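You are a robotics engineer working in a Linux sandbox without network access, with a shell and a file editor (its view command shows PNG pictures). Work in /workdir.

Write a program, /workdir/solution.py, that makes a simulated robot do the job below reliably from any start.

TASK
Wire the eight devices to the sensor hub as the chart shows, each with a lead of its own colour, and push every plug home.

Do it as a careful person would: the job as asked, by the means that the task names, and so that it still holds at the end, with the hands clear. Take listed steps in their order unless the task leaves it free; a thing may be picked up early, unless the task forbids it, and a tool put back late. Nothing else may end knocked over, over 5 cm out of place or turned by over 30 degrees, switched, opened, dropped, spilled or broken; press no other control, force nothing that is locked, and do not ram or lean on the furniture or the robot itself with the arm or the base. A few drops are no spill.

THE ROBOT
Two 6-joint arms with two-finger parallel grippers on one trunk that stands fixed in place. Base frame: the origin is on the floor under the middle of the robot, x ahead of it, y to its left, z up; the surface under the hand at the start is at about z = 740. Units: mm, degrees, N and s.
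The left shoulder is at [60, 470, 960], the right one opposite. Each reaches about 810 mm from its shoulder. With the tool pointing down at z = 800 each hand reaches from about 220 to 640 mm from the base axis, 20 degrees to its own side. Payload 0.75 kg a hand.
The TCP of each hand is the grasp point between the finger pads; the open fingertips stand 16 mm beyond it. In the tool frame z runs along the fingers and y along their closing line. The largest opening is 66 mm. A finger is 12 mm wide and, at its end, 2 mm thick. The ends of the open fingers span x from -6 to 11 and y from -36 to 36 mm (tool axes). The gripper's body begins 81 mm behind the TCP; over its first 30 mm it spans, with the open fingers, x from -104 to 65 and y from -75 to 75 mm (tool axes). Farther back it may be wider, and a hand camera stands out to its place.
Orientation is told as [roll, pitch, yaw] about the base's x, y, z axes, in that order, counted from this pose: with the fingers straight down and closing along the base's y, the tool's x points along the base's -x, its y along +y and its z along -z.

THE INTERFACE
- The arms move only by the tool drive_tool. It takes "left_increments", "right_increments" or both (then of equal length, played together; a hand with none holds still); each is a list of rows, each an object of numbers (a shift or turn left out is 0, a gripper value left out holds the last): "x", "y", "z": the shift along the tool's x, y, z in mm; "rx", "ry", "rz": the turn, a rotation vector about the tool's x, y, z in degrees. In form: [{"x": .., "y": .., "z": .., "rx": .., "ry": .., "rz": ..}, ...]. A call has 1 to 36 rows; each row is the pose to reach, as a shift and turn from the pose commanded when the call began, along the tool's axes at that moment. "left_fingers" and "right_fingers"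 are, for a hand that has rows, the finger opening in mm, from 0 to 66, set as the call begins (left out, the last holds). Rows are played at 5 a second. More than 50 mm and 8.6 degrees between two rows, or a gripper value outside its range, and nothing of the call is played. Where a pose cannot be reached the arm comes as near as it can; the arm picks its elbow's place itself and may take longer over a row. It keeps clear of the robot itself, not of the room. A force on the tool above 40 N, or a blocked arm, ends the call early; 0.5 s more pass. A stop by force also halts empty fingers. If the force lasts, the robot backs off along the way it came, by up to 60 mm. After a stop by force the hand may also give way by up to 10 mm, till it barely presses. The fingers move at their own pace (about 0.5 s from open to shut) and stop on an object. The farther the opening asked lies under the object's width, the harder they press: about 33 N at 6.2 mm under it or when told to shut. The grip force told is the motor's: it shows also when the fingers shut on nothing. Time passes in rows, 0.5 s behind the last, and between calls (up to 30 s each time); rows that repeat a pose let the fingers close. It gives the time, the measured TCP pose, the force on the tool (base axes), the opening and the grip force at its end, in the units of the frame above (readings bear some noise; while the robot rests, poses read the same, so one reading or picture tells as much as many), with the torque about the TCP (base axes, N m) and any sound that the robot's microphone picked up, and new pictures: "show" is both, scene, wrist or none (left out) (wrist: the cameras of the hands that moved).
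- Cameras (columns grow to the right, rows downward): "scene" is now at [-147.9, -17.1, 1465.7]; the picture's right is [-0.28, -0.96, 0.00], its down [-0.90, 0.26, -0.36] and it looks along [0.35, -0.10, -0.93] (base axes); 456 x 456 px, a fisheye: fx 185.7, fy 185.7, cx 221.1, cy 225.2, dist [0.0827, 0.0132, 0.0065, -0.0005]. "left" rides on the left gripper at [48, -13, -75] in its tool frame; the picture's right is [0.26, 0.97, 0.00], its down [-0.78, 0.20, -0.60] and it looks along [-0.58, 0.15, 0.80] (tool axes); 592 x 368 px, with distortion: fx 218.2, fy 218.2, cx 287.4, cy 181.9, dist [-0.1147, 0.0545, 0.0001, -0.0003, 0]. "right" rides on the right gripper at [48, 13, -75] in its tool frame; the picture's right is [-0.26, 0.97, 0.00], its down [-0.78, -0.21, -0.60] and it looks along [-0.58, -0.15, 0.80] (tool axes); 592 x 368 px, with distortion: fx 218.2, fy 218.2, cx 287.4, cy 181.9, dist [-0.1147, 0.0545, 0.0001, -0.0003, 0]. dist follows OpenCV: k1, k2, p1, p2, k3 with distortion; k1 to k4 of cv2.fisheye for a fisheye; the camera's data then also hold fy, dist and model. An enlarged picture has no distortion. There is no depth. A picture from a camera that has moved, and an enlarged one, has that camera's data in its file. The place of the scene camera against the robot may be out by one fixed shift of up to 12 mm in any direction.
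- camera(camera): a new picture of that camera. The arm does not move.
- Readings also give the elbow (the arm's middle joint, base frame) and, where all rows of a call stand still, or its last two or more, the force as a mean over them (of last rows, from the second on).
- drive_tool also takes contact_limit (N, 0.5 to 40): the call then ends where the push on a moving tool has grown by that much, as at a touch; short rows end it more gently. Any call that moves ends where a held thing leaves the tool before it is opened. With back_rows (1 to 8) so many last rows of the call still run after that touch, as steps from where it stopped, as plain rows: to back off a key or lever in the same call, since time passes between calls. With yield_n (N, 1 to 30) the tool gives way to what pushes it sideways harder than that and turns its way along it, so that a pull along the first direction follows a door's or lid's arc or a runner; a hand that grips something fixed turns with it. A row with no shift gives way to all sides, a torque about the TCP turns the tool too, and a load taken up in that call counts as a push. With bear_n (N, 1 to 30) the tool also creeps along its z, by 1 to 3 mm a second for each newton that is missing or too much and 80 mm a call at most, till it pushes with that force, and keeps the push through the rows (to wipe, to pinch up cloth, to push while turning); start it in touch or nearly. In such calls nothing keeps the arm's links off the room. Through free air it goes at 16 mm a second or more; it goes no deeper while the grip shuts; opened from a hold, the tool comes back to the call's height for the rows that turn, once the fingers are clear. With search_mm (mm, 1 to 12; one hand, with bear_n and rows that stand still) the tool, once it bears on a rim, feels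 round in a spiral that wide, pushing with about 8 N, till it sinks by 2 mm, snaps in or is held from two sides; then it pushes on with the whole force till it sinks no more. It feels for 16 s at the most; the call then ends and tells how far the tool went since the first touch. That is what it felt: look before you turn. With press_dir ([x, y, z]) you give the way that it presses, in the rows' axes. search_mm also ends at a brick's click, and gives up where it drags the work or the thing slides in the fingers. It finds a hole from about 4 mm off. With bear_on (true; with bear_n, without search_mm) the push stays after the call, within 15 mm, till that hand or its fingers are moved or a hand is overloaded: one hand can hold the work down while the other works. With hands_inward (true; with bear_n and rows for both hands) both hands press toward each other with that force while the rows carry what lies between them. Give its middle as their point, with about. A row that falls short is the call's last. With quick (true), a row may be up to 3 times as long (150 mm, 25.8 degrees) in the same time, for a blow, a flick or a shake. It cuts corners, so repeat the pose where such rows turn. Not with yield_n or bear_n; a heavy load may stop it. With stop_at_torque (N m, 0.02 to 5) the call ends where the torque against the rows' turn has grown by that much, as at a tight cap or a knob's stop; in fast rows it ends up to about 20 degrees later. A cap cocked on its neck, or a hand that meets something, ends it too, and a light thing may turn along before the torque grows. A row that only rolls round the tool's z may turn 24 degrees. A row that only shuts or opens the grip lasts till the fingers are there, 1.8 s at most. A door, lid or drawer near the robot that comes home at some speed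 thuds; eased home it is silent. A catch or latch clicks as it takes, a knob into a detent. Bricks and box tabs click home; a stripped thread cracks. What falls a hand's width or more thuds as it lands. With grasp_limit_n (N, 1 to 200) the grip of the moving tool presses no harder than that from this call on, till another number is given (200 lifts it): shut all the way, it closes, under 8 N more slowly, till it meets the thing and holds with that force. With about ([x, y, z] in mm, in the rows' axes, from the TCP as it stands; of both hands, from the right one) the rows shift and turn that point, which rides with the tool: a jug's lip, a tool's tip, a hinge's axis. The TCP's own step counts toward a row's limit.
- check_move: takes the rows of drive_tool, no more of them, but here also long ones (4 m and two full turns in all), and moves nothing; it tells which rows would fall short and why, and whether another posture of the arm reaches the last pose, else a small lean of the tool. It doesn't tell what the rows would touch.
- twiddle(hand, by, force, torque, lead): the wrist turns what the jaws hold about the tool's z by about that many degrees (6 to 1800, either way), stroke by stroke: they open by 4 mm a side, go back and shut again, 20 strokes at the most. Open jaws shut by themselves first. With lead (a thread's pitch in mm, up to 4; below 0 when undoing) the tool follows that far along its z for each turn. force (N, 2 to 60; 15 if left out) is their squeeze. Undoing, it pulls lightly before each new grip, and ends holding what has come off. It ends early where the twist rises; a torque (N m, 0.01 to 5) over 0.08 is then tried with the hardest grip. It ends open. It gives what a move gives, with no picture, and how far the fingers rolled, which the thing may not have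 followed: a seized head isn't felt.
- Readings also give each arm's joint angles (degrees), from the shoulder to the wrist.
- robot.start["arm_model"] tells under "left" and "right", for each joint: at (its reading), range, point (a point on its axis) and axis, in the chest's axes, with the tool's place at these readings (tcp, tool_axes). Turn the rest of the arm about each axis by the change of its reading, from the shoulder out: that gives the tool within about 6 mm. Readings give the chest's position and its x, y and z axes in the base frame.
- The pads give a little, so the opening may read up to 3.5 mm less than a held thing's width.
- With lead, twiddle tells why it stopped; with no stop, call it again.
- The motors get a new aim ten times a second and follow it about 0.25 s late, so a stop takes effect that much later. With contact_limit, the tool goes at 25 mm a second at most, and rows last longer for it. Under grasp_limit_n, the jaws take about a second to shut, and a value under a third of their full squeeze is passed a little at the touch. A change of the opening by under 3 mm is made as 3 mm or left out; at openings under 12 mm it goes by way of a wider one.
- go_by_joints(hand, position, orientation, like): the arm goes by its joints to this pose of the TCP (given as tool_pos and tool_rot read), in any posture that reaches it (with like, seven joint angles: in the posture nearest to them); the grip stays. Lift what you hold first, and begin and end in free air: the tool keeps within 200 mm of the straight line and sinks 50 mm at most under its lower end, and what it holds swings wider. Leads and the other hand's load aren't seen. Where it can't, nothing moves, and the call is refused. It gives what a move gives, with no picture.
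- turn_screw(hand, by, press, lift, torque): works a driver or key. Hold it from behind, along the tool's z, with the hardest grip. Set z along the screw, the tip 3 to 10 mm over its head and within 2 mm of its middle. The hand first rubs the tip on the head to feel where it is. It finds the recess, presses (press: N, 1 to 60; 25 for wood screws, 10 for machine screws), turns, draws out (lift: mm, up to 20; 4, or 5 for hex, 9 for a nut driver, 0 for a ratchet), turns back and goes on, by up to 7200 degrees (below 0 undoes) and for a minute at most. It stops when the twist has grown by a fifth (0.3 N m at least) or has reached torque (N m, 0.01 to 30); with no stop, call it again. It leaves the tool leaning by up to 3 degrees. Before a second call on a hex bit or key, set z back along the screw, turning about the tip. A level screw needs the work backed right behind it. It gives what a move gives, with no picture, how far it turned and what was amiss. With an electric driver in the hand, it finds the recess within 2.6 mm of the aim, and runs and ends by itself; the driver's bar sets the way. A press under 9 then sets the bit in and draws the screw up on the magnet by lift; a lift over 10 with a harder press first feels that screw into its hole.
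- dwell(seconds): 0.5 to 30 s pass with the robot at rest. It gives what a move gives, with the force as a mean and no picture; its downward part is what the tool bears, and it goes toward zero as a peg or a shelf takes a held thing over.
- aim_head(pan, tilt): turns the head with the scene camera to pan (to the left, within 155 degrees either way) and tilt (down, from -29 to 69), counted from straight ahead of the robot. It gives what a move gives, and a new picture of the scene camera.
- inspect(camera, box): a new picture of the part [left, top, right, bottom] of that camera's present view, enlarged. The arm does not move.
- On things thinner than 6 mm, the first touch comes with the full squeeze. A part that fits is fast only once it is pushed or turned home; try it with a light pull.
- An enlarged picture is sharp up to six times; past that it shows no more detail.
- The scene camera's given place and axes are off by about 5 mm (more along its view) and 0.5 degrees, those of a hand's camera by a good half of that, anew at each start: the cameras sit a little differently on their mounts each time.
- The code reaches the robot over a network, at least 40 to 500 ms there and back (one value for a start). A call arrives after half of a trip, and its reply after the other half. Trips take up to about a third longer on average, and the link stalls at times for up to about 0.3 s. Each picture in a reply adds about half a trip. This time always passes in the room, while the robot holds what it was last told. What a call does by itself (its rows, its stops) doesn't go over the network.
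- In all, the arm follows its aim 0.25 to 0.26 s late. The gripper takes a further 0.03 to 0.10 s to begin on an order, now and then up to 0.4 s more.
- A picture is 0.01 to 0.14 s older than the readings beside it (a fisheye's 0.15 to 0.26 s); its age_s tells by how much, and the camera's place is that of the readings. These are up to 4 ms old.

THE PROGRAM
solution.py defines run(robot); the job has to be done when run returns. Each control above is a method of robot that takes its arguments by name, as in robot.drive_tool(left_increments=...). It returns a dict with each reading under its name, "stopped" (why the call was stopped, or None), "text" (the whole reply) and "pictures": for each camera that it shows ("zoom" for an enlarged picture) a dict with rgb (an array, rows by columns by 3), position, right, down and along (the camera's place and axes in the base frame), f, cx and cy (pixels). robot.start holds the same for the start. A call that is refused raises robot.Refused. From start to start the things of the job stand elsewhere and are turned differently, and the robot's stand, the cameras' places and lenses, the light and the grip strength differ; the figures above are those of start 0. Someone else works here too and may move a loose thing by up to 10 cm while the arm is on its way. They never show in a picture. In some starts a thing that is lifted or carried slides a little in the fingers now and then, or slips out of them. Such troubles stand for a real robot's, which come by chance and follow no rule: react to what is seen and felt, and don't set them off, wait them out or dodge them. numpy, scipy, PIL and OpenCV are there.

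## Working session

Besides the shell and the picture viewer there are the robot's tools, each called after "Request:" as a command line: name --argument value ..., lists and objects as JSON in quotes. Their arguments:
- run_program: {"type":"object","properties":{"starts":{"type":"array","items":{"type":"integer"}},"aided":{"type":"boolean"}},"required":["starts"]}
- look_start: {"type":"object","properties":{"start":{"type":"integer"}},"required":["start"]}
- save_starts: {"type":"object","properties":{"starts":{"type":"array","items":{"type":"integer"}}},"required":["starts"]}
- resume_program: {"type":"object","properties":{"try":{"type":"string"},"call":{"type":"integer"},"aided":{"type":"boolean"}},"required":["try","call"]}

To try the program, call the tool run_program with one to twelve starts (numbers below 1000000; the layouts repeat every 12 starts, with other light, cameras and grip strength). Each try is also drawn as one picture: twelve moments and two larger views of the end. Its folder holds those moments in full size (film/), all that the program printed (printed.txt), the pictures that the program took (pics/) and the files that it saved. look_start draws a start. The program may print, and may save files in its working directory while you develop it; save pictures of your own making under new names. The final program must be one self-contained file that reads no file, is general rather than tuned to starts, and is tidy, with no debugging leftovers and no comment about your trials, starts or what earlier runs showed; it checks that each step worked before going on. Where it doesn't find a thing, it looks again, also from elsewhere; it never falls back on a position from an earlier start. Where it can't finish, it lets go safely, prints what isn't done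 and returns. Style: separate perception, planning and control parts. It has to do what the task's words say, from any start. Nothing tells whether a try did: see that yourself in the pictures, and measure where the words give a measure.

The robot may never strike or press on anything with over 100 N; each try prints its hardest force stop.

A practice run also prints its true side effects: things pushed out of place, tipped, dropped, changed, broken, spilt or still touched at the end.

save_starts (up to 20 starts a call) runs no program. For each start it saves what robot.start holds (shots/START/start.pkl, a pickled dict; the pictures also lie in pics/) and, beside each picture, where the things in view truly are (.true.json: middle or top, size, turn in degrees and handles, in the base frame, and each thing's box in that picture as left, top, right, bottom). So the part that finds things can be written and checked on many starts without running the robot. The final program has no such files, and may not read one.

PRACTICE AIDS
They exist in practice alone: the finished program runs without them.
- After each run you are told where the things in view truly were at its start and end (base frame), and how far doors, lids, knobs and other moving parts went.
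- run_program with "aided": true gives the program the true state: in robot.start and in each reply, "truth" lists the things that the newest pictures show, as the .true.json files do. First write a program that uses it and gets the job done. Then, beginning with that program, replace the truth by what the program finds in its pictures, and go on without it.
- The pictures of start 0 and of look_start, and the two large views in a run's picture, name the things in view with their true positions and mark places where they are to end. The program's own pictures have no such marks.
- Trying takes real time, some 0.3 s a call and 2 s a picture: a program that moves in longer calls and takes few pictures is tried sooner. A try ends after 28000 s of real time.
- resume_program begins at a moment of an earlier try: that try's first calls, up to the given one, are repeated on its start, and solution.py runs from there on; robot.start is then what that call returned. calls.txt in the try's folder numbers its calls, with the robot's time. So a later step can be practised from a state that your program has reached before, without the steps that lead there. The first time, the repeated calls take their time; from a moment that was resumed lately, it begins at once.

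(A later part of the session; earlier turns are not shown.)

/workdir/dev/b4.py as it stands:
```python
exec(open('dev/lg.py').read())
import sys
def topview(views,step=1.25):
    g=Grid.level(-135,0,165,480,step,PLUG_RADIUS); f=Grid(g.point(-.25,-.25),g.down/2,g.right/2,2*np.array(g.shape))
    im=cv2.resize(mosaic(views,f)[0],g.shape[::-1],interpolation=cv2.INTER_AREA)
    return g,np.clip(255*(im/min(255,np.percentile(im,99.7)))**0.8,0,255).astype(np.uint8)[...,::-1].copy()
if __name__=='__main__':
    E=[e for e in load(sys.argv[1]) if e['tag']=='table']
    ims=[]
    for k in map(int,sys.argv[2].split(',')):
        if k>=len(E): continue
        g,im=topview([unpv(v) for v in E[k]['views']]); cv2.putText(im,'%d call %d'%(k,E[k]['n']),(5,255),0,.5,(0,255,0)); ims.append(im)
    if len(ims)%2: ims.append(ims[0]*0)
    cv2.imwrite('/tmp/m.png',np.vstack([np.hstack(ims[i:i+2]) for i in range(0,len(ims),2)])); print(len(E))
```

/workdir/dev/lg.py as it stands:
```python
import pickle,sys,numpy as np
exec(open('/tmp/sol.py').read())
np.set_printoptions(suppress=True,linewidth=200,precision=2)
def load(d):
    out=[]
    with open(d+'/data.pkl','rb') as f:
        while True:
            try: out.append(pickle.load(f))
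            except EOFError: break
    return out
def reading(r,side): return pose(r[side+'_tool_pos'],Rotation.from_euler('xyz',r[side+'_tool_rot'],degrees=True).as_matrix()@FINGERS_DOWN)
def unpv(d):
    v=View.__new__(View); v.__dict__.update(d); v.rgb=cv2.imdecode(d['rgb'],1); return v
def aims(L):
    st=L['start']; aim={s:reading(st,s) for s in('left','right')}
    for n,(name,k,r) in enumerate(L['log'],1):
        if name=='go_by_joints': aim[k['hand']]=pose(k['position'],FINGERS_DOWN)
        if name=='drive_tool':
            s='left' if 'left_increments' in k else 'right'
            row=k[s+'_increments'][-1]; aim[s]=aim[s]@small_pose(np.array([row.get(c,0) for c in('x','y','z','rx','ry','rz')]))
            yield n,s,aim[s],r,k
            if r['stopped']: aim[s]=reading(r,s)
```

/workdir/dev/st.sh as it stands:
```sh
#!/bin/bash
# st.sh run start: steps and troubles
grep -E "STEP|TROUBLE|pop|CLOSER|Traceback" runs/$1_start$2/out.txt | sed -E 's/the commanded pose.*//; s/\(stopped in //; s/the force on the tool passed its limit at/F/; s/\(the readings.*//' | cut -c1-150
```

Request:
run_program --starts '[42,43,44,45,46,47,48,49,50,51,52,53]'

```text
start 42: the program ran to its end; ended at 1769 s after 1061 calls; force stops 2, the hardest at 40 N; side effects: none; picture: runs/020_start42/film.png
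truly, at the start (base frame, mm): yellow lead middle [293.0, 362.0, 743.0]; yellow plug middle [418.0, 354.0, 747.0], turned -104.0 degrees; yellow plug middle [407.0, 309.0, 747.0], turned -104.0 degrees; grey lead middle [276.0, 227.0, 743.0]; grey plug middle [398.0, 264.0, 747.0], turned -83.0 degrees; grey plug middle [403.0, 219.0, 747.0], turned -83.0 degrees; yellow lead middle [336.0, 148.0, 744.0]; yellow plug middle [463.0, 179.0, 747.0], turned -85.0 degrees; yellow plug middle [464.0, 140.0, 747.0], turned -85.0 degrees; grey lead middle [284.0, 90.0, 745.0]; grey plug middle [402.0, 62.0, 747.0], turned -118.0 degrees; grey plug middle [390.0, 15.0, 747.0], turned -115.0 degrees; grey lead middle [346.0, -54.0, 743.0]; grey plug middle [474.0, -50.0, 747.0], turned -78.0 degrees; yellow lead middle [339.0, -149.0, 743.0]; yellow plug middle [468.0, -141.0, 747.0], turned -97.0 degrees
truly, at the end (base frame, mm): yellow lead middle [443.0, 222.0, 769.0]; yellow plug middle [528.0, 375.0, 783.0], turned -90.0 degrees; yellow plug middle [528.0, 61.0, 782.0], turned -92.0 degrees; grey lead middle [437.0, 153.0, 763.0]; grey plug middle [527.0, 305.0, 782.0], turned -90.0 degrees; grey plug middle [526.0, -11.0, 782.0], turned -92.0 degrees; yellow lead middle [495.0, 89.0, 783.0]; yellow plug middle [528.0, -47.0, 782.0], turned 88.0 degrees; yellow plug middle [527.0, 234.0, 782.0], turned -88.0 degrees; grey lead middle [480.0, 100.0, 787.0]; grey plug middle [527.0, 165.0, 781.0], turned -90.0 degrees; grey plug middle [528.0, 96.0, 781.0], turned -91.0 degrees; grey lead middle [422.0, -99.0, 761.0]; grey plug middle [528.0, 25.0, 781.0], turned -91.0 degrees; grey plug middle [528.0, -225.0, 782.0], turned -91.0 degrees; yellow lead middle [407.0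, -222.0, 758.0]
Trying again: the fingers landed on something.
Trying again: a plug is not where it was seen.
Trying again: the left arm was stopped (stopped in row 3 (left hand): the force on the tool passed its limit at 40 N (the readings are from after the stop); the commanded pose is now the measured one).
Trying again: the fingers missed a plug.
Trying again: the left arm was stopped (stopped in row 10 (left hand): the force on the tool passed its limit at 40 N (the readings are from after the stop); the commanded pose is now the measured one).
A plug of the grey lead from device 2 from the left to port 4 has come out.
A plug of the grey lead from device 2 from the left to port 4 has come out.
8 of 8 devices are wired.

start 43: the program ran to its end; ended at 1622 s after 932 calls; force stops 3, the hardest at 40 N; side effects: none; picture: runs/020_start43/film.png
truly, at the start (base frame, mm): yellow lead middle [305.0, 363.0, 743.0]; yellow plug middle [430.0, 378.0, 747.0], turned -93.0 degrees; yellow plug middle [427.0, 332.0, 747.0], turned -93.0 degrees; grey lead middle [347.0, 257.0, 743.0]; grey plug middle [474.0, 243.0, 747.0], turned -107.0 degrees; grey plug middle [461.0, 199.0, 747.0], turned -107.0 degrees; yellow lead middle [355.0, 109.0, 744.0]; yellow plug middle [486.0, 135.0, 747.0], turned -91.0 degrees; yellow plug middle [479.0, 93.0, 747.0], turned -83.0 degrees; grey lead middle [370.0, 45.0, 744.0]; grey plug middle [494.0, 29.0, 747.0], turned -107.0 degrees; grey plug middle [484.0, -8.0, 747.0], turned -105.0 degrees; grey lead middle [343.0, -58.0, 743.0]; grey plug middle [471.0, -56.0, 747.0], turned -99.0 degrees; grey plug middle [464.0, -102.0, 747.0], turned -99.0 degrees; yellow lead middle [295.0, -152.0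, 743.0]
truly, at the end (base frame, mm): yellow lead middle [444.0, 221.0, 773.0]; yellow plug middle [528.0, 375.0, 783.0], turned -89.0 degrees; yellow plug middle [528.0, 60.0, 782.0], turned -91.0 degrees; grey lead middle [458.0, 144.0, 771.0]; grey plug middle [527.0, 306.0, 782.0], turned -91.0 degrees; grey plug middle [528.0, -11.0, 782.0], turned -92.0 degrees; yellow lead middle [444.0, 101.0, 772.0]; yellow plug middle [528.0, 234.0, 782.0], turned 95.0 degrees; yellow plug middle [528.0, -48.0, 782.0], turned -91.0 degrees; grey lead middle [445.0, 100.0, 772.0]; grey plug middle [528.0, 165.0, 782.0], turned -89.0 degrees; grey plug middle [528.0, 96.0, 782.0], turned -90.0 degrees; grey lead middle [422.0, -101.0, 762.0]; grey plug middle [528.0, 24.0, 782.0], turned -89.0 degrees; grey plug middle [528.0, -225.0, 782.0], turned -91.0 degrees; yellow lead middle [407.0, -229.0, 760.0]
Trying again: the right arm was stopped (stopped in row 3 (right hand): the force on the tool passed its limit at 40 N (the readings are from after the stop); the commanded pose is now the measured one).
Trying again: the left arm was stopped (stopped in row 9 (left hand): the force on the tool passed its limit at 40 N (the readings are from after the stop); the commanded pose is now the measured one).
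A plug of the yellow lead from device 3 from the left to port 5 has come out.
A plug of the yellow lead from device 3 from the left to port 5 has come out.
Trying again: the fingers missed a plug.
Trying again: a plug is not where it was seen.
Trying again: the left arm was stopped (stopped in row 4 (left hand): the held thing left the tool; the commanded pose is now the measured one).
Trying again: a plug is not where it was seen.
Trying again: a plug has shifted in the fingers.
Trying again: a plug has shifted in the fingers.
Trying again: a plug is not where it was seen.
Trying again: a plug is not where it was seen.
Trying again: a plug has shifted in the fingers.
8 of 8 devices are wired.

start 44: the program ran to its end; ended at 1261 s after 808 calls; force stops 2, the hardest at 40 N; side effects: none; picture: runs/020_start44/film.png
truly, at the start (base frame, mm): yellow lead middle [339.0, 422.0, 743.0]; yellow plug middle [463.0, 401.0, 747.0], turned -110.0 degrees; yellow plug middle [447.0, 358.0, 747.0], turned -110.0 degrees; grey lead middle [340.0, 296.0, 743.0]; grey plug middle [465.0, 269.0, 747.0], turned -112.0 degrees; grey plug middle [448.0, 227.0, 747.0], turned -112.0 degrees; yellow lead middle [281.0, 171.0, 743.0]; yellow plug middle [410.0, 159.0, 747.0], turned -105.0 degrees; yellow plug middle [398.0, 115.0, 747.0], turned -105.0 degrees; grey lead middle [369.0, 114.0, 744.0]; grey lead middle [273.0, -27.0, 743.0]; grey plug middle [401.0, -31.0, 747.0], turned -102.0 degrees; grey plug middle [391.0, -76.0, 747.0], turned -102.0 degrees; yellow lead middle [358.0, -152.0, 743.0]; yellow plug middle [478.0, -103.0, 747.0], turned -78.0 degrees; yellow plug middle [488.0, -147.0, 747.0], turned -78.0 degrees
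truly, at the end (base frame, mm): yellow lead middle [441.0, 217.0, 771.0]; yellow plug middle [528.0, 375.0, 783.0], turned -90.0 degrees; yellow plug middle [528.0, 60.0, 783.0], turned -91.0 degrees; grey lead middle [441.0, 139.0, 763.0]; grey plug middle [528.0, 305.0, 781.0], turned -90.0 degrees; grey plug middle [528.0, -12.0, 782.0], turned -90.0 degrees; yellow lead middle [432.0, 103.0, 762.0]; yellow plug middle [528.0, 235.0, 781.0], turned -90.0 degrees; yellow plug middle [528.0, -47.0, 782.0], turned -93.0 degrees; grey lead middle [409.0, 129.0, 760.0]; grey plug middle [528.0, 165.0, 782.0], turned -90.0 degrees; grey plug middle [528.0, 96.0, 782.0], turned -90.0 degrees; grey lead middle [422.0, -99.0, 760.0]; grey plug middle [528.0, 24.0, 781.0], turned -90.0 degrees; grey plug middle [528.0, -225.0, 782.0], turned -90.0 degrees; yellow lead middle [407.0, -222.0, 757.0]
Trying again: a plug is not where it was seen.
Trying again: a plug is not where it was seen.
Trying again: the left arm was stopped (stopped in row 8 (left hand): the force on the tool passed its limit at 40 N (the readings are from after the stop); the commanded pose is now the measured one).
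A plug of the grey lead from device 4 from the left to port 1 has come out.
Trying again: the fingers landed on something.
Trying again: the fingers landed on something.
Trying again: the fingers landed on something.
Trying again: the fingers landed on something.
Trying again: the fingers landed on something.
Trying again: the fingers landed on something.
Trying again: a cable holds the hand back.
8 of 8 devices are wired.

start 45: the program ran to its end; ended at 963 s after 630 calls; force stops 0; side effects: none; picture: runs/020_start45/film.png
truly, at the start (base frame, mm): yellow lead middle [279.0, 369.0, 745.0]; yellow plug middle [409.0, 372.0, 747.0], turned -100.0 degrees; yellow plug middle [393.0, 328.0, 747.0], turned -97.0 degrees; grey lead middle [290.0, 298.0, 744.0]; grey plug middle [411.0, 267.0, 747.0], turned -114.0 degrees; grey plug middle [397.0, 223.0, 747.0], turned -115.0 degrees; yellow lead middle [293.0, 85.0, 743.0]; yellow plug middle [407.0, 147.0, 747.0], turned -71.0 degrees; yellow plug middle [421.0, 105.0, 747.0], turned -71.0 degrees; grey lead middle [372.0, 104.0, 749.0]; grey plug middle [496.0, 101.0, 747.0], turned -102.0 degrees; grey plug middle [486.0, 56.0, 747.0], turned -103.0 degrees; grey lead middle [338.0, -149.0, 743.0]; grey plug middle [442.0, -76.0, 747.0], turned -64.0 degrees; grey plug middle [462.0, -117.0, 747.0], turned -64.0 degrees; yellow lead middle [342.0, -227.0, 743.0]
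truly, at the end (base frame, mm): yellow lead middle [453.0, 212.0, 780.0]; yellow plug middle [528.0, 374.0, 783.0], turned -88.0 degrees; yellow plug middle [528.0, 61.0, 782.0], turned -91.0 degrees; grey lead middle [461.0, 141.0, 779.0]; grey plug middle [528.0, 303.0, 782.0], turned -86.0 degrees; grey plug middle [528.0, -11.0, 782.0], turned -91.0 degrees; yellow lead middle [428.0, 94.0, 764.0]; yellow plug middle [528.0, 235.0, 782.0], turned -90.0 degrees; yellow plug middle [528.0, -47.0, 782.0], turned -92.0 degrees; grey lead middle [410.0, 121.0, 762.0]; grey plug middle [528.0, 165.0, 782.0], turned -90.0 degrees; grey plug middle [529.0, 96.0, 782.0], turned -90.0 degrees; grey lead middle [422.0, -99.0, 762.0]; grey plug middle [528.0, 24.0, 781.0], turned -91.0 degrees; grey plug middle [528.0, -225.0, 783.0], turned -90.0 degrees; yellow lead middle [407.0, -224.0, 759.0]
8 of 8 devices are wired.

start 46: the program ran to its end; ended at 1561 s after 886 calls; force stops 1, the hardest at 40 N; side effects: none; picture: runs/020_start46/film.png
truly, at the start (base frame, mm): yellow lead middle [349.0, 358.0, 745.0]; yellow plug middle [463.0, 386.0, 748.0], turned 112.0 degrees; yellow plug middle [474.0, 348.0, 747.0], turned 83.0 degrees; grey lead middle [362.0, 276.0, 743.0]; grey plug middle [488.0, 248.0, 747.0], turned -110.0 degrees; grey plug middle [471.0, 213.0, 747.0], turned -110.0 degrees; yellow lead middle [288.0, 130.0, 743.0]; yellow plug middle [417.0, 139.0, 747.0], turned -96.0 degrees; yellow plug middle [413.0, 94.0, 747.0], turned -96.0 degrees; grey lead middle [303.0, 61.0, 743.0]; grey plug middle [428.0, 45.0, 747.0], turned -108.0 degrees; grey plug middle [414.0, 1.0, 747.0], turned -108.0 degrees; grey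 lead middle [271.0, -98.0, 743.0]; grey plug middle [393.0, -58.0, 747.0], turned -82.0 degrees; grey plug middle [399.0, -104.0, 747.0], turned -82.0 degrees; yellow lead middle [369.0, -162.0, 743.0]
truly, at the end (base frame, mm): yellow lead middle [470.0, 218.0, 781.0]; yellow plug middle [528.0, 61.0, 782.0], turned 88.0 degrees; yellow plug middle [528.0, 375.0, 783.0], turned 92.0 degrees; grey lead middle [436.0, 158.0, 768.0]; grey plug middle [523.0, 303.0, 779.0], turned -86.0 degrees; grey plug middle [528.0, -12.0, 783.0], turned -91.0 degrees; yellow lead middle [426.0, 92.0, 766.0]; yellow plug middle [528.0, 234.0, 782.0], turned -89.0 degrees; yellow plug middle [528.0, -47.0, 782.0], turned -92.0 degrees; grey lead middle [409.0, 132.0, 757.0]; grey plug middle [528.0, 165.0, 782.0], turned -90.0 degrees; grey plug middle [528.0, 96.0, 781.0], turned -90.0 degrees; grey lead middle [422.0, -95.0, 762.0]; grey plug middle [528.0, 25.0, 782.0], turned -91.0 degrees; grey plug middle [528.0, -224.0, 782.0], turned -93.0 degrees; yellow lead middle [407.0, -220.0, 755.0]
Trying again: the left arm was stopped (stopped in row 5 (left hand): the held thing left the tool; the commanded pose is now the measured one).
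Trying again: a plug has shifted in the fingers.
Trying again: the fingers landed on something.
Trying again: a plug is not where it was seen.
Trying again: a plug is not where it was seen.
A plug of the grey lead from device 2 from the left to port 4 has come out.
Trying again: the fingers landed on something.
Trying again: the right arm was stopped (stopped in row 6 (right hand): the held thing left the tool; the commanded pose is now the measured one).
Trying again: a plug is not where it was seen.
Trying again: a plug is not where it was seen.
Trying again: the fingers landed on something.
8 of 8 devices are wired.

start 47: the program ran to its end; ended at 1625 s after 958 calls; force stops 2, the hardest at 40 N; side effects: none; picture: runs/020_start47/film.png
truly, at the start (base frame, mm): yellow lead middle [367.0, 347.0, 758.0]; yellow plug middle [457.0, 423.0, 747.0], turned 133.0 degrees; yellow plug middle [488.0, 381.0, 747.0], turned 103.0 degrees; grey lead middle [349.0, 299.0, 755.0]; grey plug middle [469.0, 254.0, 747.0], turned 68.0 degrees; grey plug middle [445.0, 222.0, 747.0], turned 51.0 degrees; yellow lead middle [349.0, 157.0, 743.0]; yellow plug middle [476.0, 133.0, 747.0], turned -111.0 degrees; yellow plug middle [460.0, 90.0, 747.0], turned -111.0 degrees; grey lead middle [304.0, 26.0, 743.0]; grey plug middle [430.0, 26.0, 747.0], turned -100.0 degrees; grey plug middle [422.0, -19.0, 747.0], turned -100.0 degrees; grey lead middle [302.0, -138.0, 743.0]; grey plug middle [396.0, -71.0, 747.0], turned -74.0 degrees; grey plug middle [437.0, -110.0, 747.0], turned -74.0 degrees; yellow lead middle [327.0, -153.0, 748.0]
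truly, at the end (base frame, mm): yellow lead middle [467.0, 214.0, 786.0]; yellow plug middle [528.0, 61.0, 782.0], turned 88.0 degrees; yellow plug middle [528.0, 374.0, 782.0], turned -87.0 degrees; grey lead middle [465.0, 133.0, 782.0]; grey plug middle [528.0, 240.0, 747.0], turned -36.0 degrees; grey plug middle [528.0, -11.0, 781.0], turned -95.0 degrees; yellow lead middle [425.0, 93.0, 768.0]; yellow plug middle [528.0, 235.0, 782.0], turned -90.0 degrees; yellow plug middle [528.0, -48.0, 782.0], turned -90.0 degrees; grey lead middle [413.0, 129.0, 762.0]; grey plug middle [528.0, 96.0, 782.0], turned -90.0 degrees; grey plug middle [528.0, 165.0, 782.0], turned -90.0 degrees; grey lead middle [424.0, -100.0, 761.0]; grey plug middle [527.0, 23.0, 782.0], turned -89.0 degrees; grey plug middle [528.0, -225.0, 781.0], turned -90.0 degrees; yellow lead middle [421.0, -248.0, 763.0]
Trying again: the right arm was stopped (stopped in row 8 (right hand): the force on the tool passed its limit at 40 N (the readings are from after the stop); the commanded pose is now the measured one).
A plug of the yellow lead from device 6 from the left to port 8 has come out.
Trying again: a plug has shifted in the fingers.
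Trying again: the fingers missed a plug.
Trying again: a plug is not where it was seen.
Trying again: a plug is not where it was seen.
Trying again: a plug is not where it was seen.
Trying again: the fingers missed a plug.
Trying again: the right arm was stopped (stopped in row 14 (right hand): the force on the tool passed its limit at 40 N (the readings are from after the stop); the commanded pose is now the measured one).
A plug of the yellow lead from device 3 from the left to port 5 has come out.
A plug of the grey lead from device 5 from the left to port 3 has come out.
Trying again: a plug is not where it was seen.
Not done: the grey lead from device 2 from the left to port 4.
7 of 8 devices are wired.

start 48: the program ran to its end; ended at 1359 s after 721 calls; force stops 0; side effects: none; picture: runs/020_start48/film.png
truly, at the start (base frame, mm): yellow lead middle [328.0, 283.0, 743.0]; yellow plug middle [436.0, 347.0, 747.0], turned -70.0 degrees; yellow plug middle [452.0, 303.0, 747.0], turned -70.0 degrees; grey lead middle [332.0, 206.0, 743.0]; grey plug middle [452.0, 251.0, 747.0], turned -80.0 degrees; grey plug middle [460.0, 206.0, 747.0], turned -80.0 degrees; yellow lead middle [291.0, 91.0, 743.0]; yellow plug middle [413.0, 134.0, 747.0], turned -81.0 degrees; yellow plug middle [421.0, 89.0, 747.0], turned -81.0 degrees; grey lead middle [371.0, 56.0, 744.0]; grey plug middle [478.0, -11.0, 747.0], turned -114.0 degrees; grey lead middle [292.0, -121.0, 743.0]; grey plug middle [408.0, -67.0, 747.0], turned -73.0 degrees; grey plug middle [420.0, -111.0, 747.0], turned -80.0 degrees; yellow lead middle [339.0, -184.0, 743.0]; yellow plug middle [467.0, -151.0, 747.0], turned -85.0 degrees
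truly, at the end (base frame, mm): yellow lead middle [442.0, 216.0, 770.0]; yellow plug middle [528.0, 375.0, 783.0], turned -89.0 degrees; yellow plug middle [528.0, 60.0, 782.0], turned -90.0 degrees; grey lead middle [438.0, 146.0, 769.0]; grey plug middle [528.0, 305.0, 782.0], turned -89.0 degrees; grey plug middle [528.0, -12.0, 782.0], turned -90.0 degrees; yellow lead middle [427.0, 93.0, 764.0]; yellow plug middle [528.0, 235.0, 782.0], turned -89.0 degrees; yellow plug middle [528.0, -47.0, 782.0], turned -92.0 degrees; grey lead middle [408.0, 126.0, 759.0]; grey plug middle [528.0, 165.0, 782.0], turned -89.0 degrees; grey plug middle [528.0, 96.0, 782.0], turned -90.0 degrees; grey lead middle [422.0, -100.0, 762.0]; grey plug middle [528.0, 24.0, 782.0], turned -89.0 degrees; grey plug middle [528.0, -225.0, 783.0], turned -90.0 degrees; yellow lead middle [408.0, -221.0, 756.0]
8 of 8 devices are wired.

start 49: the program ran to its end; ended at 1224 s after 788 calls; force stops 0; side effects: none; picture: runs/020_start49/film.png
truly, at the start (base frame, mm): yellow lead middle [373.0, 335.0, 743.0]; yellow plug middle [486.0, 389.0, 747.0], turned -75.0 degrees; yellow plug middle [498.0, 344.0, 747.0], turned -75.0 degrees; grey lead middle [298.0, 233.0, 743.0]; grey plug middle [414.0, 287.0, 747.0], turned -75.0 degrees; grey plug middle [425.0, 242.0, 747.0], turned -75.0 degrees; yellow lead middle [359.0, 153.0, 743.0]; yellow plug middle [486.0, 178.0, 747.0], turned -89.0 degrees; yellow plug middle [487.0, 132.0, 747.0], turned -89.0 degrees; grey lead middle [338.0, 51.0, 743.0]; grey plug middle [460.0, 82.0, 747.0], turned -86.0 degrees; grey plug middle [463.0, 36.0, 747.0], turned -86.0 degrees; grey lead middle [321.0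, -112.0, 744.0]; grey plug middle [449.0, -81.0, 747.0], turned -82.0 degrees; grey plug middle [442.0, -112.0, 747.0], turned -78.0 degrees; yellow lead middle [293.0, -160.0, 744.0]
truly, at the end (base frame, mm): yellow lead middle [442.0, 218.0, 770.0]; yellow plug middle [528.0, 375.0, 783.0], turned -91.0 degrees; yellow plug middle [528.0, 60.0, 782.0], turned -91.0 degrees; grey lead middle [439.0, 146.0, 767.0]; grey plug middle [528.0, 305.0, 781.0], turned -90.0 degrees; grey plug middle [528.0, -12.0, 782.0], turned -91.0 degrees; yellow lead middle [427.0, 94.0, 762.0]; yellow plug middle [528.0, 235.0, 783.0], turned -90.0 degrees; yellow plug middle [528.0, -47.0, 782.0], turned -92.0 degrees; grey lead middle [407.0, 128.0, 759.0]; grey plug middle [528.0, 165.0, 781.0], turned -90.0 degrees; grey plug middle [528.0, 96.0, 782.0], turned -90.0 degrees; grey lead middle [431.0, -105.0, 757.0]; grey plug middle [528.0, 23.0, 781.0], turned -90.0 degrees; grey plug middle [528.0, -225.0, 781.0], turned -90.0 degrees; yellow lead middle [433.0, -211.0, 767.0]
A plug of the grey lead from device 7 from the left to port 6 has come out.
8 of 8 devices are wired.

start 50: the program ran to its end; ended at 1347 s after 857 calls; force stops 0; side effects: none; picture: runs/020_start50/film.png
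truly, at the start (base frame, mm): yellow lead middle [354.0, 316.0, 743.0]; yellow plug middle [472.0, 359.0, 747.0], turned -81.0 degrees; yellow plug middle [479.0, 313.0, 747.0], turned -80.0 degrees; grey lead middle [291.0, 185.0, 746.0]; grey plug middle [393.0, 267.0, 747.0], turned -60.0 degrees; grey plug middle [414.0, 218.0, 748.0], turned -62.0 degrees; yellow lead middle [303.0, 210.0, 745.0]; yellow plug middle [421.0, 159.0, 747.0], turned -119.0 degrees; yellow plug middle [393.0, 116.0, 747.0], turned -127.0 degrees; grey lead middle [379.0, 12.0, 743.0]; grey plug middle [471.0, 98.0, 747.0], turned -58.0 degrees; grey lead middle [315.0, -135.0, 743.0]; grey plug middle [428.0, -74.0, 747.0], turned -74.0 degrees; grey plug middle [437.0, -109.0, 747.0], turned -67.0 degrees; yellow lead middle [298.0, -206.0, 744.0]; yellow plug middle [428.0, -198.0, 747.0], turned -91.0 degrees
truly, at the end (base frame, mm): yellow lead middle [440.0, 217.0, 776.0]; yellow plug middle [528.0, 375.0, 782.0], turned -90.0 degrees; yellow plug middle [528.0, 61.0, 783.0], turned -91.0 degrees; grey lead middle [442.0, 137.0, 771.0]; grey plug middle [528.0, 304.0, 783.0], turned -89.0 degrees; grey plug middle [528.0, -12.0, 782.0], turned -91.0 degrees; yellow lead middle [433.0, 108.0, 766.0]; yellow plug middle [528.0, 235.0, 782.0], turned -90.0 degrees; yellow plug middle [528.0, -47.0, 782.0], turned -92.0 degrees; grey lead middle [408.0, 127.0, 759.0]; grey plug middle [528.0, 165.0, 782.0], turned -89.0 degrees; grey plug middle [528.0, 96.0, 782.0], turned -90.0 degrees; grey lead middle [422.0, -100.0, 764.0]; grey plug middle [528.0, 24.0, 781.0], turned -90.0 degrees; grey plug middle [528.0, -225.0, 782.0], turned -91.0 degrees; yellow lead middle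 [414.0, -197.0, 765.0]
Trying again: the fingers missed a plug.
8 of 8 devices are wired.

start 51: the program ran to its end; ended at 1502 s after 926 calls; force stops 2, the hardest at 40 N; side effects: none; picture: runs/020_start51/film.png
truly, at the start (base frame, mm): yellow lead middle [373.0, 443.0, 743.0]; yellow plug middle [486.0, 390.0, 747.0], turned -126.0 degrees; yellow plug middle [460.0, 352.0, 747.0], turned -126.0 degrees; grey lead middle [363.0, 272.0, 743.0]; grey plug middle [487.0, 302.0, 747.0], turned -86.0 degrees; grey plug middle [489.0, 257.0, 747.0], turned -87.0 degrees; yellow lead middle [351.0, 176.0, 743.0]; yellow plug middle [475.0, 173.0, 747.0], turned -110.0 degrees; yellow plug middle [475.0, 126.0, 747.0], turned -103.0 degrees; grey lead middle [333.0, 22.0, 743.0]; grey lead middle [286.0, -65.0, 743.0]; grey plug middle [414.0, -70.0, 747.0], turned -102.0 degrees; grey plug middle [404.0, -115.0, 747.0], turned -102.0 degrees; yellow lead middle [358.0, -180.0, 744.0]; yellow plug middle [489.0, -159.0, 747.0], turned -91.0 degrees; yellow plug middle [481.0, -201.0, 747.0], turned -89.0 degrees
truly, at the end (base frame, mm): yellow lead middle [443.0, 208.0, 775.0]; yellow plug middle [528.0, 60.0, 782.0], turned 89.0 degrees; yellow plug middle [528.0, 374.0, 782.0], turned 91.0 degrees; grey lead middle [437.0, 152.0, 771.0]; grey plug middle [525.0, 305.0, 782.0], turned -89.0 degrees; grey plug middle [528.0, -11.0, 783.0], turned -90.0 degrees; yellow lead middle [427.0, 94.0, 762.0]; yellow plug middle [528.0, 235.0, 782.0], turned -90.0 degrees; yellow plug middle [528.0, -47.0, 782.0], turned -92.0 degrees; grey lead middle [407.0, 126.0, 760.0]; grey plug middle [528.0, 165.0, 782.0], turned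 -90.0 degrees; grey plug middle [528.0, 97.0, 782.0], turned -91.0 degrees; grey lead middle [423.0, -99.0, 760.0]; grey plug middle [528.0, 25.0, 781.0], turned -91.0 degrees; grey plug middle [528.0, -225.0, 782.0], turned -90.0 degrees; yellow lead middle [436.0, -205.0, 768.0]
Trying again: the fingers landed on something.
Trying again: the left arm was stopped (stopped in row 7 (left hand): the force on the tool passed its limit at 40 N (the readings are from after the stop); the commanded pose is now the measured one).
A plug of the grey lead from device 2 from the left to port 4 has come out.
Trying again: a plug is not where it was seen.
Trying again: the left arm was stopped (stopped in row 11 (left hand): the force on the tool passed its limit at 40 N (the readings are from after the stop); the commanded pose is now the measured one).
A plug of the yellow lead from device 1 from the left to port 2 has come out.
Trying again: a plug is not where it was seen.
Trying again: a plug is not where it was seen.
8 of 8 devices are wired.

start 52: the program ran to its end; ended at 1102 s after 747 calls; force stops 0; side effects: none; picture: runs/020_start52/film.png
truly, at the start (base frame, mm): yellow lead middle [322.0, 289.0, 743.0]; yellow plug middle [431.0, 350.0, 747.0], turned -71.0 degrees; yellow plug middle [446.0, 306.0, 747.0], turned -71.0 degrees; grey lead middle [325.0, 264.0, 748.0]; grey plug middle [444.0, 272.0, 748.0], turned 101.0 degrees; grey plug middle [449.0, 233.0, 747.0], turned 73.0 degrees; yellow lead middle [296.0, 163.0, 743.0]; yellow plug middle [422.0, 145.0, 747.0], turned -108.0 degrees; yellow plug middle [413.0, 106.0, 747.0], turned -108.0 degrees; grey lead middle [279.0, 60.0, 743.0]; grey plug middle [404.0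, 43.0, 747.0], turned -109.0 degrees; grey plug middle [389.0, -1.0, 747.0], turned -109.0 degrees; grey lead middle [351.0, -42.0, 743.0]; grey plug middle [476.0, -9.0, 747.0], turned -93.0 degrees; grey plug middle [474.0, -55.0, 747.0], turned -93.0 degrees; yellow lead middle [330.0, -122.0, 743.0]
truly, at the end (base frame, mm): yellow lead middle [442.0, 217.0, 768.0]; yellow plug middle [529.0, 375.0, 782.0], turned -90.0 degrees; yellow plug middle [528.0, 60.0, 782.0], turned -90.0 degrees; grey lead middle [440.0, 141.0, 770.0]; grey plug middle [528.0, -12.0, 782.0], turned 90.0 degrees; grey plug middle [528.0, 305.0, 783.0], turned 91.0 degrees; yellow lead middle [430.0, 102.0, 767.0]; yellow plug middle [528.0, 235.0, 782.0], turned -90.0 degrees; yellow plug middle [528.0, -47.0, 782.0], turned -92.0 degrees; grey lead middle [409.0, 122.0, 756.0]; grey plug middle [527.0, 165.0, 781.0], turned -90.0 degrees; grey plug middle [528.0, 96.0, 782.0], turned -90.0 degrees; grey lead middle [422.0, -104.0, 762.0]; grey plug middle [528.0, 24.0, 782.0], turned -90.0 degrees; grey plug middle [528.0, -225.0, 782.0], turned -91.0 degrees; yellow lead middle [407.0, -223.0, 757.0]
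Trying again: the left arm was stopped (stopped in row 6 (left hand): the held thing left the tool; the commanded pose is now the measured one).
Trying again: a plug has shifted in the fingers.
Trying again: a plug has shifted in the fingers.
Trying again: the left arm was stopped (stopped in row 7 (left hand): the held thing left the tool; the commanded pose is now the measured one).
8 of 8 devices are wired.

start 53: the program ran to its end; ended at 1339 s after 795 calls; force stops 3, the hardest at 40 N; side effects: none; picture: runs/020_start53/film.png
truly, at the start (base frame, mm): yellow lead middle [311.0, 336.0, 743.0]; yellow plug middle [432.0, 370.0, 747.0], turned -85.0 degrees; yellow plug middle [436.0, 324.0, 747.0], turned -85.0 degrees; grey lead middle [369.0, 227.0, 743.0]; grey plug middle [495.0, 249.0, 747.0], turned -90.0 degrees; grey plug middle [495.0, 203.0, 747.0], turned -90.0 degrees; yellow lead middle [336.0, 163.0, 743.0]; yellow plug middle [466.0, 165.0, 747.0], turned -100.0 degrees; yellow plug middle [458.0, 120.0, 747.0], turned -100.0 degrees; grey lead middle [280.0, -19.0, 745.0]; grey plug middle [400.0, 31.0, 747.0], turned -73.0 degrees; grey plug middle [402.0, -16.0, 748.0], turned -79.0 degrees; grey lead middle [333.0, -58.0, 743.0]; grey plug middle [459.0, -71.0, 747.0], turned -105.0 degrees; grey plug middle [448.0, -116.0, 747.0], turned -104.0 degrees; yellow lead middle [283.0, -247.0, 745.0]
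truly, at the end (base frame, mm): yellow lead middle [441.0, 217.0, 771.0]; yellow plug middle [528.0, 375.0, 783.0], turned -89.0 degrees; yellow plug middle [528.0, 60.0, 782.0], turned -91.0 degrees; grey lead middle [438.0, 147.0, 766.0]; grey plug middle [528.0, 305.0, 781.0], turned -90.0 degrees; grey plug middle [528.0, -11.0, 783.0], turned -92.0 degrees; yellow lead middle [425.0, 94.0, 767.0]; yellow plug middle [528.0, 235.0, 782.0], turned -90.0 degrees; yellow plug middle [528.0, -47.0, 782.0], turned -92.0 degrees; grey lead middle [408.0, 127.0, 760.0]; grey plug middle [528.0, 165.0, 782.0], turned -91.0 degrees; grey plug middle [528.0, 96.0, 782.0], turned -91.0 degrees; grey lead middle [422.0, -99.0, 762.0]; grey plug middle [528.0, 24.0, 782.0], turned -91.0 degrees; grey plug middle [528.0, -225.0, 783.0], turned -90.0 degrees; yellow lead middle [407.0, -233.0, 760.0]
Trying again: the right arm was stopped (stopped in row 3 (right hand): the force on the tool passed its limit at 40 N (the readings are from after the stop); the commanded pose is now the measured one).
Trying again: the right arm was stopped (stopped in row 3 (right hand): the force on the tool passed its limit at 40 N (the readings are from after the stop); the commanded pose is now the measured one).
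Trying again: a plug is not where it was seen.
Trying again: a plug is not where it was seen.
Trying again: the fingers missed a plug.
Trying again: the fingers missed a plug.
Trying again: a plug has shifted in the fingers.
8 of 8 devices are wired.
```

```bash
cd /workdir; ls runs/020_start46 runs/020_start46/film; bash dev/st.sh 020 46; grep -E "heard" runs/020_start46/out.txt | tail -12
```

```text
runs/020_start46:
calls.txt
data.pkl
film
film.png
out.txt
pics
printed.txt
solution.py

runs/020_start46/film:
00_0s.png
01_54s.png
02_97s.png
03_161s.png
04_262s.png
05_363s.png
06_555s.png
07_725s.png
08_902s.png
09_1115s.png
10_1301s.png
11_1561s.png
48 82s STEP 1 left (-80,418,7 h21 s0.83) -> (-80,452,7 h15 s1.00) spot 0 draw 0 lean 18 roll 0/0 hazard 0.0 cost 0.1 
58 104s TROUBLE the left arm was stopped row 5 (left hand): the held thing left the tool; 
66 112s STEP 2 left (-54,280,7 h-20 s0.83) -> (-60,344,7 h-3 s1.00) spot -22 draw 0 lean 18 roll 0/0 hazard 0.0 cost 1.7 
83 143s STEP 2 left (-64,246,7 h-20 s0.84) -> (-60,316,7 h4 s1.00) spot -9 draw 0 lean 18 roll 0/0 hazard 0.0 cost 1.1 
101 175s STEP 3 left (-124,172,7 h-1 s0.79) -> (-110,280,7 h24 s1.00) spot 0 draw 0 lean 10 roll 0/0 hazard 0.0 cost 0.0 
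119 207s STEP 3 left (-99,149,7 h-11 s0.85) -> (-100,240,7 h15 s1.00) spot 0 draw 0 lean 10 roll 0/0 hazard 0.0 cost 0.0 
137 239s STEP 7 right (-150,-274,7 h31 s0.79) -> (-120,-320,7 h18 s1.00) spot 0 draw 0 lean 10 roll 0/0 hazard 0.0 cost 0.0 
155 269s STEP 7 right (-156,-241,7 h32 s0.78) -> (-130,-292,7 h19 s1.00) spot 0 draw 0 lean 10 roll 0/0 hazard 0.0 cost 0.0 
173 299s STEP 7 right (-118,-304,7 h20 s0.77) -> (-80,-348,7 h5 s1.00) spot 0 draw 0 lean 10 roll 0/0 hazard 1.8 cost 1.8 
191 330s STEP 7 right (-81,-307,7 h22 s0.73) -> (-70,-352,7 h10 s1.00) spot -55 draw 0 lean 10 roll 0/0 hazard 0.1 cost 2.6 
209 362s STEP 7 right (-108,-181,7 h42 s0.72) -> (-70,-308,7 h-2 s1.00) spot 0 draw 0 lean 18 roll 0/0 hazard 0.0 cost 0.1 
227 394s STEP 4 left (-116,76,7 h-20 s0.80) -> 195.0 spot 0 draw 0 lean 25 roll 0/0 hazard 0.0 cost 0.0 
251 436s STEP 4 left (-66,40,7 h-41 s0.79) -> 126.0 spot 0 draw 0 lean 25 roll 0/-8 hazard 0.0 cost 0.1 
278 482s STEP 6 right (-48,-148,7 h1 s0.85) -> -265.0 spot 0 draw 0 lean 25 roll 0/0 hazard 0.0 cost 0.0 
305 527s STEP 6 right (-42,-112,7 h30 s0.81) -> -126.0 spot 0 draw 0 lean 25 roll 0/0 hazard 0.0 cost 0.0 
333 574s STEP 5 right (-142,-73,7 h10 s0.79) -> -195.0 spot 0 draw 0 lean 25 roll 0/0 hazard 0.0 cost 0.0 
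358 616s STEP 5 right (-110,-2,7 h60 s0.77) -> 54.0 spot 0 draw 0 lean 28 roll 0/35 hazard 0.0 cost 2.8 
385 663s STEP 3 left (-92,246,7 h20 s0.85) -> -18.0 spot 0 draw 0 lean 28 roll 0/-35 hazard 0.0 cost 3.8 
411 708s STEP 3 left (-102,260,7 h41 s0.85) -> 265.0 spot 0 draw 0 lean 25 roll 0/0 hazard 0.0 cost 0.0 
437 752s STEP 7 right (-66,-304,7 h0 s0.79) -> -54.0 spot 0 draw 0 lean 22 roll 0/8 hazard 0.0 cost 0.5 
465 800s STEP 7 right (-38,-296,7 h-29 s0.80) -> -335.0 spot 0 draw 0 lean 28 roll 8/0 hazard 2.5 cost 4.7 
475 822s TROUBLE a plug has shifted in the fingers
484 835s STEP 7 right (-38,-301,7 h-40 s0.81) -> -335.0 spot 0 draw 0 lean 25 roll 8/0 hazard 7.5 cost 9.3 
490 852s TROUBLE the fingers landed on something
497 859s STEP 7 right (-39,-300,7 h-40 s0.83) -> (-80,-336,7 h-50 s1.00) spot -22 draw 0 lean 18 roll 8/0 hazard 4.6 cost 8.1 
516 893s STEP 7 right (-81,-331,7 h-61 s0.82) -> -335.0 spot 0 draw 0 lean 25 roll 0/0 hazard 0.0 cost 0.0 
544 940s STEP 2 left (-56,318,7 h9 s0.80) -> (-60,304,7 h0 s1.00) spot -22 draw 0 lean 18 roll 0/0 hazard 0.2 cost 1.9 
561 970s STEP 2 left (-57,306,7 h8 s0.74) -> 18.0 spot 0 draw 0 lean 28 roll 0/-29 hazard 0.0 cost 1.9 
588 1016s STEP 2 left (-38,316,7 h51 s0.87) -> 335.0 spot 0 draw 0 lean 25 roll -8/0 hazard 1.2 cost 2.9 
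614 1060s STEP 1 left (-80,418,7 h21 s0.84) -> 90.0 spot 0 draw 0 lean 25 roll 0/-16 hazard 2.0 cost 2.4 
640 1105s STEP 1 left (-118,227,7 h71 s0.66) -> 405.0 spot 0 draw 34 lean 25 roll 0/0 hazard 12.0 cost 12.9 
642 1115s TROUBLE a plug is not where it was seen
649 1124s STEP 1 left (-118,227,7 h71 s0.58) -> 405.0 spot 0 draw 34 lean 25 roll 0/0 hazard 14.0 cost 14.9 
651 1133s TROUBLE a plug is not where it was seen
658 1143s STEP 1 left (-118,227,7 h71 s0.50) -> (-120,404,7 h50 s1.00) spot 11 draw 26 lean 10 roll 0/0 hazard 12.0 cost 13.8 
670 1172s    ! ['heard: pop'] None
674 1179s TROUBLE the left arm was stopped row 3 (left hand): F 40 N 
678 1181s STEP 2 left (-116,126,7 h-60 s0.70) -> (-60,308,7 h-2 s1.00) spot 11 draw 0 lean 26 roll 0/0 hazard 8.0 cost 9.9 
685 1199s TROUBLE the fingers landed on something
692 1206s STEP 2 left (-108,107,7 h-50 s0.72) -> 18.0 spot 0 draw 0 lean 25 roll 0/-29 hazard 8.0 cost 10.0 
719 1254s STEP 1 left (-234,304,7 h121 s0.84) -> 405.0 spot 0 draw 0 lean 22 roll 8/0 hazard 0.0 cost 1.8 
745 1301s STEP 8 right (-118,-440,7 h-1 s0.82) -> -90.0 spot 0 draw 0 lean 16 roll 0/8 hazard 0.0 cost 2.5 
755 1322s TROUBLE the right arm was stopped row 6 (right hand): the held thing left the tool; 
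763 1330s STEP 8 right (-117,-445,7 h-0 s0.83) -> (-120,-404,7 h17 s1.00) spot -9 draw 0 lean 10 roll 0/0 hazard 0.0 cost 1.0 
781 1359s STEP 8 right (-114,-408,7 h12 s0.81) -> -90.0 spot 0 draw 0 lean 16 roll 0/8 hazard 0.0 cost 1.9 
806 1403s STEP 8 right (-72,-134,7 h1 s0.53) -> -405.0 spot 0 draw 34 lean 28 roll 0/16 hazard 3.5 cost 5.1 
808 1413s TROUBLE a plug is not where it was seen
815 1423s STEP 8 right (-72,-134,7 h1 s0.45) -> -405.0 spot 0 draw 34 lean 28 roll 0/16 hazard 5.6 cost 7.1 
817 1432s TROUBLE a plug is not where it was seen
824 1442s STEP 8 right (-150,-246,7 h-100 s0.78) -> -405.0 spot 0 draw 0 lean 25 roll 0/0 hazard 8.0 cost 8.1 
830 1461s TROUBLE the fingers landed on something
837 1469s STEP 8 right (-150,-244,7 h-101 s0.80) -> (-120,-404,7 h-50 s1.00) spot -56 draw 66 lean 0 roll 0/0 hazard 4.0 cost 8.7 
856 1507s STEP 8 right (-141,-400,7 h-88 s0.75) -> -405.0 spot 0 draw 0 lean 25 roll 0/0 hazard 0.0 cost 0.1 
403 698s    ! ['heard: snap'] None
429 743s    ! ['heard: snap'] None
457 790s    ! ['heard: snap'] None
536 932s    ! ['heard: snap'] None
580 1006s    ! ['heard: snap'] None
606 1051s    ! ['heard: snap'] None
632 1095s    ! ['heard: snap'] None
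670 1172s    ! ['heard: pop'] None
711 1244s    ! ['heard: snap'] None
737 1292s    ! ['heard: snap'] None
798 1393s    ! ['heard: snap'] None
878 1551s    ! ['heard: snap'] None
```

```bash
cd /workdir && bash dev/st.sh 020 51 | tail -n +18; grep -E "heard" runs/020_start51/out.txt | tail -14 | cut -c1-100
```

```text
455 712s STEP 7 right (-84,-343,7 h-49 s0.79) -> -54.0 spot 0 draw 0 lean 25 roll 0/8 hazard 0.0 cost 0.1 
482 755s STEP 7 right (-110,-350,7 h-70 s0.82) -> -335.0 spot 0 draw 0 lean 25 roll 0/0 hazard 0.0 cost 0.0 
510 799s STEP 2 left (-60,324,7 h10 s0.85) -> 18.0 spot 0 draw 0 lean 25 roll 0/-35 hazard 0.0 cost 2.2 
539 844s STEP 2 left (-56,332,7 h59 s0.80) -> 335.0 spot 0 draw 0 lean 25 roll -8/0 hazard 0.0 cost 1.8 
566 888s STEP 8 right (-75,-396,7 h1 s0.82) -> (-60,-384,7 h9 s1.00) spot -72 draw 70 lean 0 roll 0/0 hazard 0.0 cost 5.1 
585 919s STEP 8 right (-50,-414,7 h-9 s0.84) -> -90.0 spot 0 draw 0 lean 28 roll -8/0 hazard 0.0 cost 2.0 
611 960s STEP 8 right (-94,-384,7 h-60 s0.90) -> -405.0 spot 0 draw 0 lean 25 roll 0/8 hazard 0.0 cost 0.4 
640 1004s STEP 1 left (-58,413,7 h-11 s0.86) -> 90.0 spot 0 draw 0 lean 22 roll 8/-16 hazard 3.9 cost 6.5 
666 1046s STEP 1 left (-46,368,7 h58 s0.81) -> (-100,404,7 h50 s1.00) spot -9 draw 0 lean 18 roll -8/0 hazard 10.9 cost 13.8 
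671 1059s TROUBLE the fingers landed on something
678 1066s STEP 1 left (-45,359,7 h58 s0.78) -> (-110,404,7 h50 s1.00) spot -56 draw 86 lean 10 roll 0/0 hazard 12.0 cost 16.6 
691 1094s    ! ['heard: pop'] stopped in row 7 (left hand): F 40 N 
691 1094s TROUBLE the left arm was stopped row 7 (left hand): F 40 N 
701 1106s STEP 2 left (-44,132,7 h0 s0.53) -> 18.0 spot 0 draw 34 lean 32 roll 0/-29 hazard 2.1 cost 5.6 
703 1115s TROUBLE a plug is not where it was seen
710 1124s STEP 2 left (-45,108,7 h14 s0.58) -> (-90,352,7 h50 s1.00) spot -22 draw 58 lean 18 roll 0/0 hazard 10.9 cost 14.3 
721 1148s    ! ['heard: pop'] stopped in row 11 (left hand): F 40 N 
721 1148s TROUBLE the left arm was stopped row 11 (left hand): F 40 N 
731 1161s STEP 2 left (-86,100,7 h0 s0.59) -> (-90,352,7 h43 s1.00) spot 11 draw 0 lean 18 roll 0/0 hazard 0.0 cost 1.2 
750 1193s STEP 2 left (-86,360,7 h82 s0.65) -> 18.0 spot 0 draw 0 lean 16 roll -8/-35 hazard 1.2 cost 7.6 
752 1202s TROUBLE a plug is not where it was seen
759 1212s STEP 2 left (-86,365,7 h81 s0.57) -> 18.0 spot 0 draw 0 lean 19 roll -8/-35 hazard 2.4 cost 7.4 
761 1222s TROUBLE a plug is not where it was seen
768 1232s STEP 1 left (-130,72,7 h-63 s0.66) -> (-70,428,7 h50 s1.00) spot 11 draw 14 lean 26 roll 0/0 hazard 1.4 cost 3.7 
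787 1269s STEP 1 left (-87,218,7 h-40 s0.74) -> (-110,440,7 h36 s1.00) spot -71 draw 74 lean 10 roll 0/0 hazard 0.0 cost 4.7 
807 1306s STEP 1 left (-117,444,7 h71 s0.88) -> 90.0 spot 0 draw 0 lean 25 roll 0/-16 hazard 0.0 cost 0.4 
833 1350s STEP 1 left (-96,386,7 h87 s0.71) -> (-120,404,7 h50 s1.00) spot -22 draw 0 lean 10 roll 0/0 hazard 0.0 cost 1.6 
851 1383s STEP 1 left (-128,398,7 h103 s0.74) -> 405.0 spot 0 draw 0 lean 25 roll 0/0 hazard 3.6 cost 3.6 
896 1451s STEP 2 left (-106,430,7 h99 s0.70) -> 18.0 spot 0 draw 0 lean 25 roll 0/-35 hazard 0.3 cost 2.6 
381 604s    ! ['heard: snap'] None
429 675s    ! ['heard: snap'] None
474 746s    ! ['heard: snap'] None
502 791s    ! ['heard: snap'] None
531 835s    ! ['heard: snap'] None
558 880s    ! ['heard: snap'] None
603 951s    ! ['heard: snap'] None
632 996s    ! ['heard: snap'] None
658 1037s    ! ['heard: snap'] None
691 1094s    ! ['heard: pop'] stopped in row 7 (left hand): the force on the tool passed its limit a
721 1148s    ! ['heard: pop'] stopped in row 11 (left hand): the force on the tool passed its limit 
825 1341s    ! ['heard: snap'] None
888 1443s    ! ['heard: snap'] None
918 1492s    ! ['heard: snap'] None
```

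```bash
cd /workdir && python - <<'E'
exec(open('dev/lg.py').read())
for d,ns in (('runs/020_start46',(669,670,671,672,673,674)),('runs/020_start51',(691,721))):
    L=[e for e in load(d) if e['tag']=='log'][0]['log']
    for n in ns: print(n,[l for l in L[n-1][2]['text'].split('\n') if 'heard' in l or 'left_ft' in l or 'sound' in l], [k for k in L[n-1][2] if 'left' not in k and 'right' not in k])
E
python dev/b4.py runs/020_start46 24,25,26,29,32,39
```

```text
669 ['left_ft_force: [0.7, 0.4, -5.9]'] ['stopped', 'text', 'clock', 'chest position', 'chest axes', 'head pan, tilt']
670 ['left_ft_force: [2.4, -1.9, 3.1]', 'heard: pop'] ['stopped', 'text', 'clock', 'chest position', 'chest axes', 'head pan, tilt', 'heard']
671 ['left_ft_force: [-1.3, -1.3, -0.5]'] ['stopped', 'text', 'clock', 'chest position', 'chest axes', 'head pan, tilt']
672 ['left_ft_force: [-0.2, -1.4, -2.9]'] ['stopped', 'text', 'clock', 'chest position', 'chest axes', 'head pan, tilt']
673 ['left_ft_force: [6.6, -4.3, -11.5]'] ['stopped', 'text', 'clock', 'chest position', 'chest axes', 'head pan, tilt']
674 ['left_ft_force: [-5.7, 2.8, 1.1]'] ['stopped', 'text', 'clock', 'chest position', 'chest axes', 'head pan, tilt', 'stops so far']
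691 ['left_ft_force: [-5.6, 5.4, -0.9]', 'heard: pop'] ['stopped', 'text', 'clock', 'chest position', 'chest axes', 'head pan, tilt', 'heard', 'stops so far']
721 ['left_ft_force: [-9.1, 12.3, 3.1]', 'heard: pop'] ['stopped', 'text', 'clock', 'chest position', 'chest axes', 'head pan, tilt', 'heard', 'stops so far']
42
```

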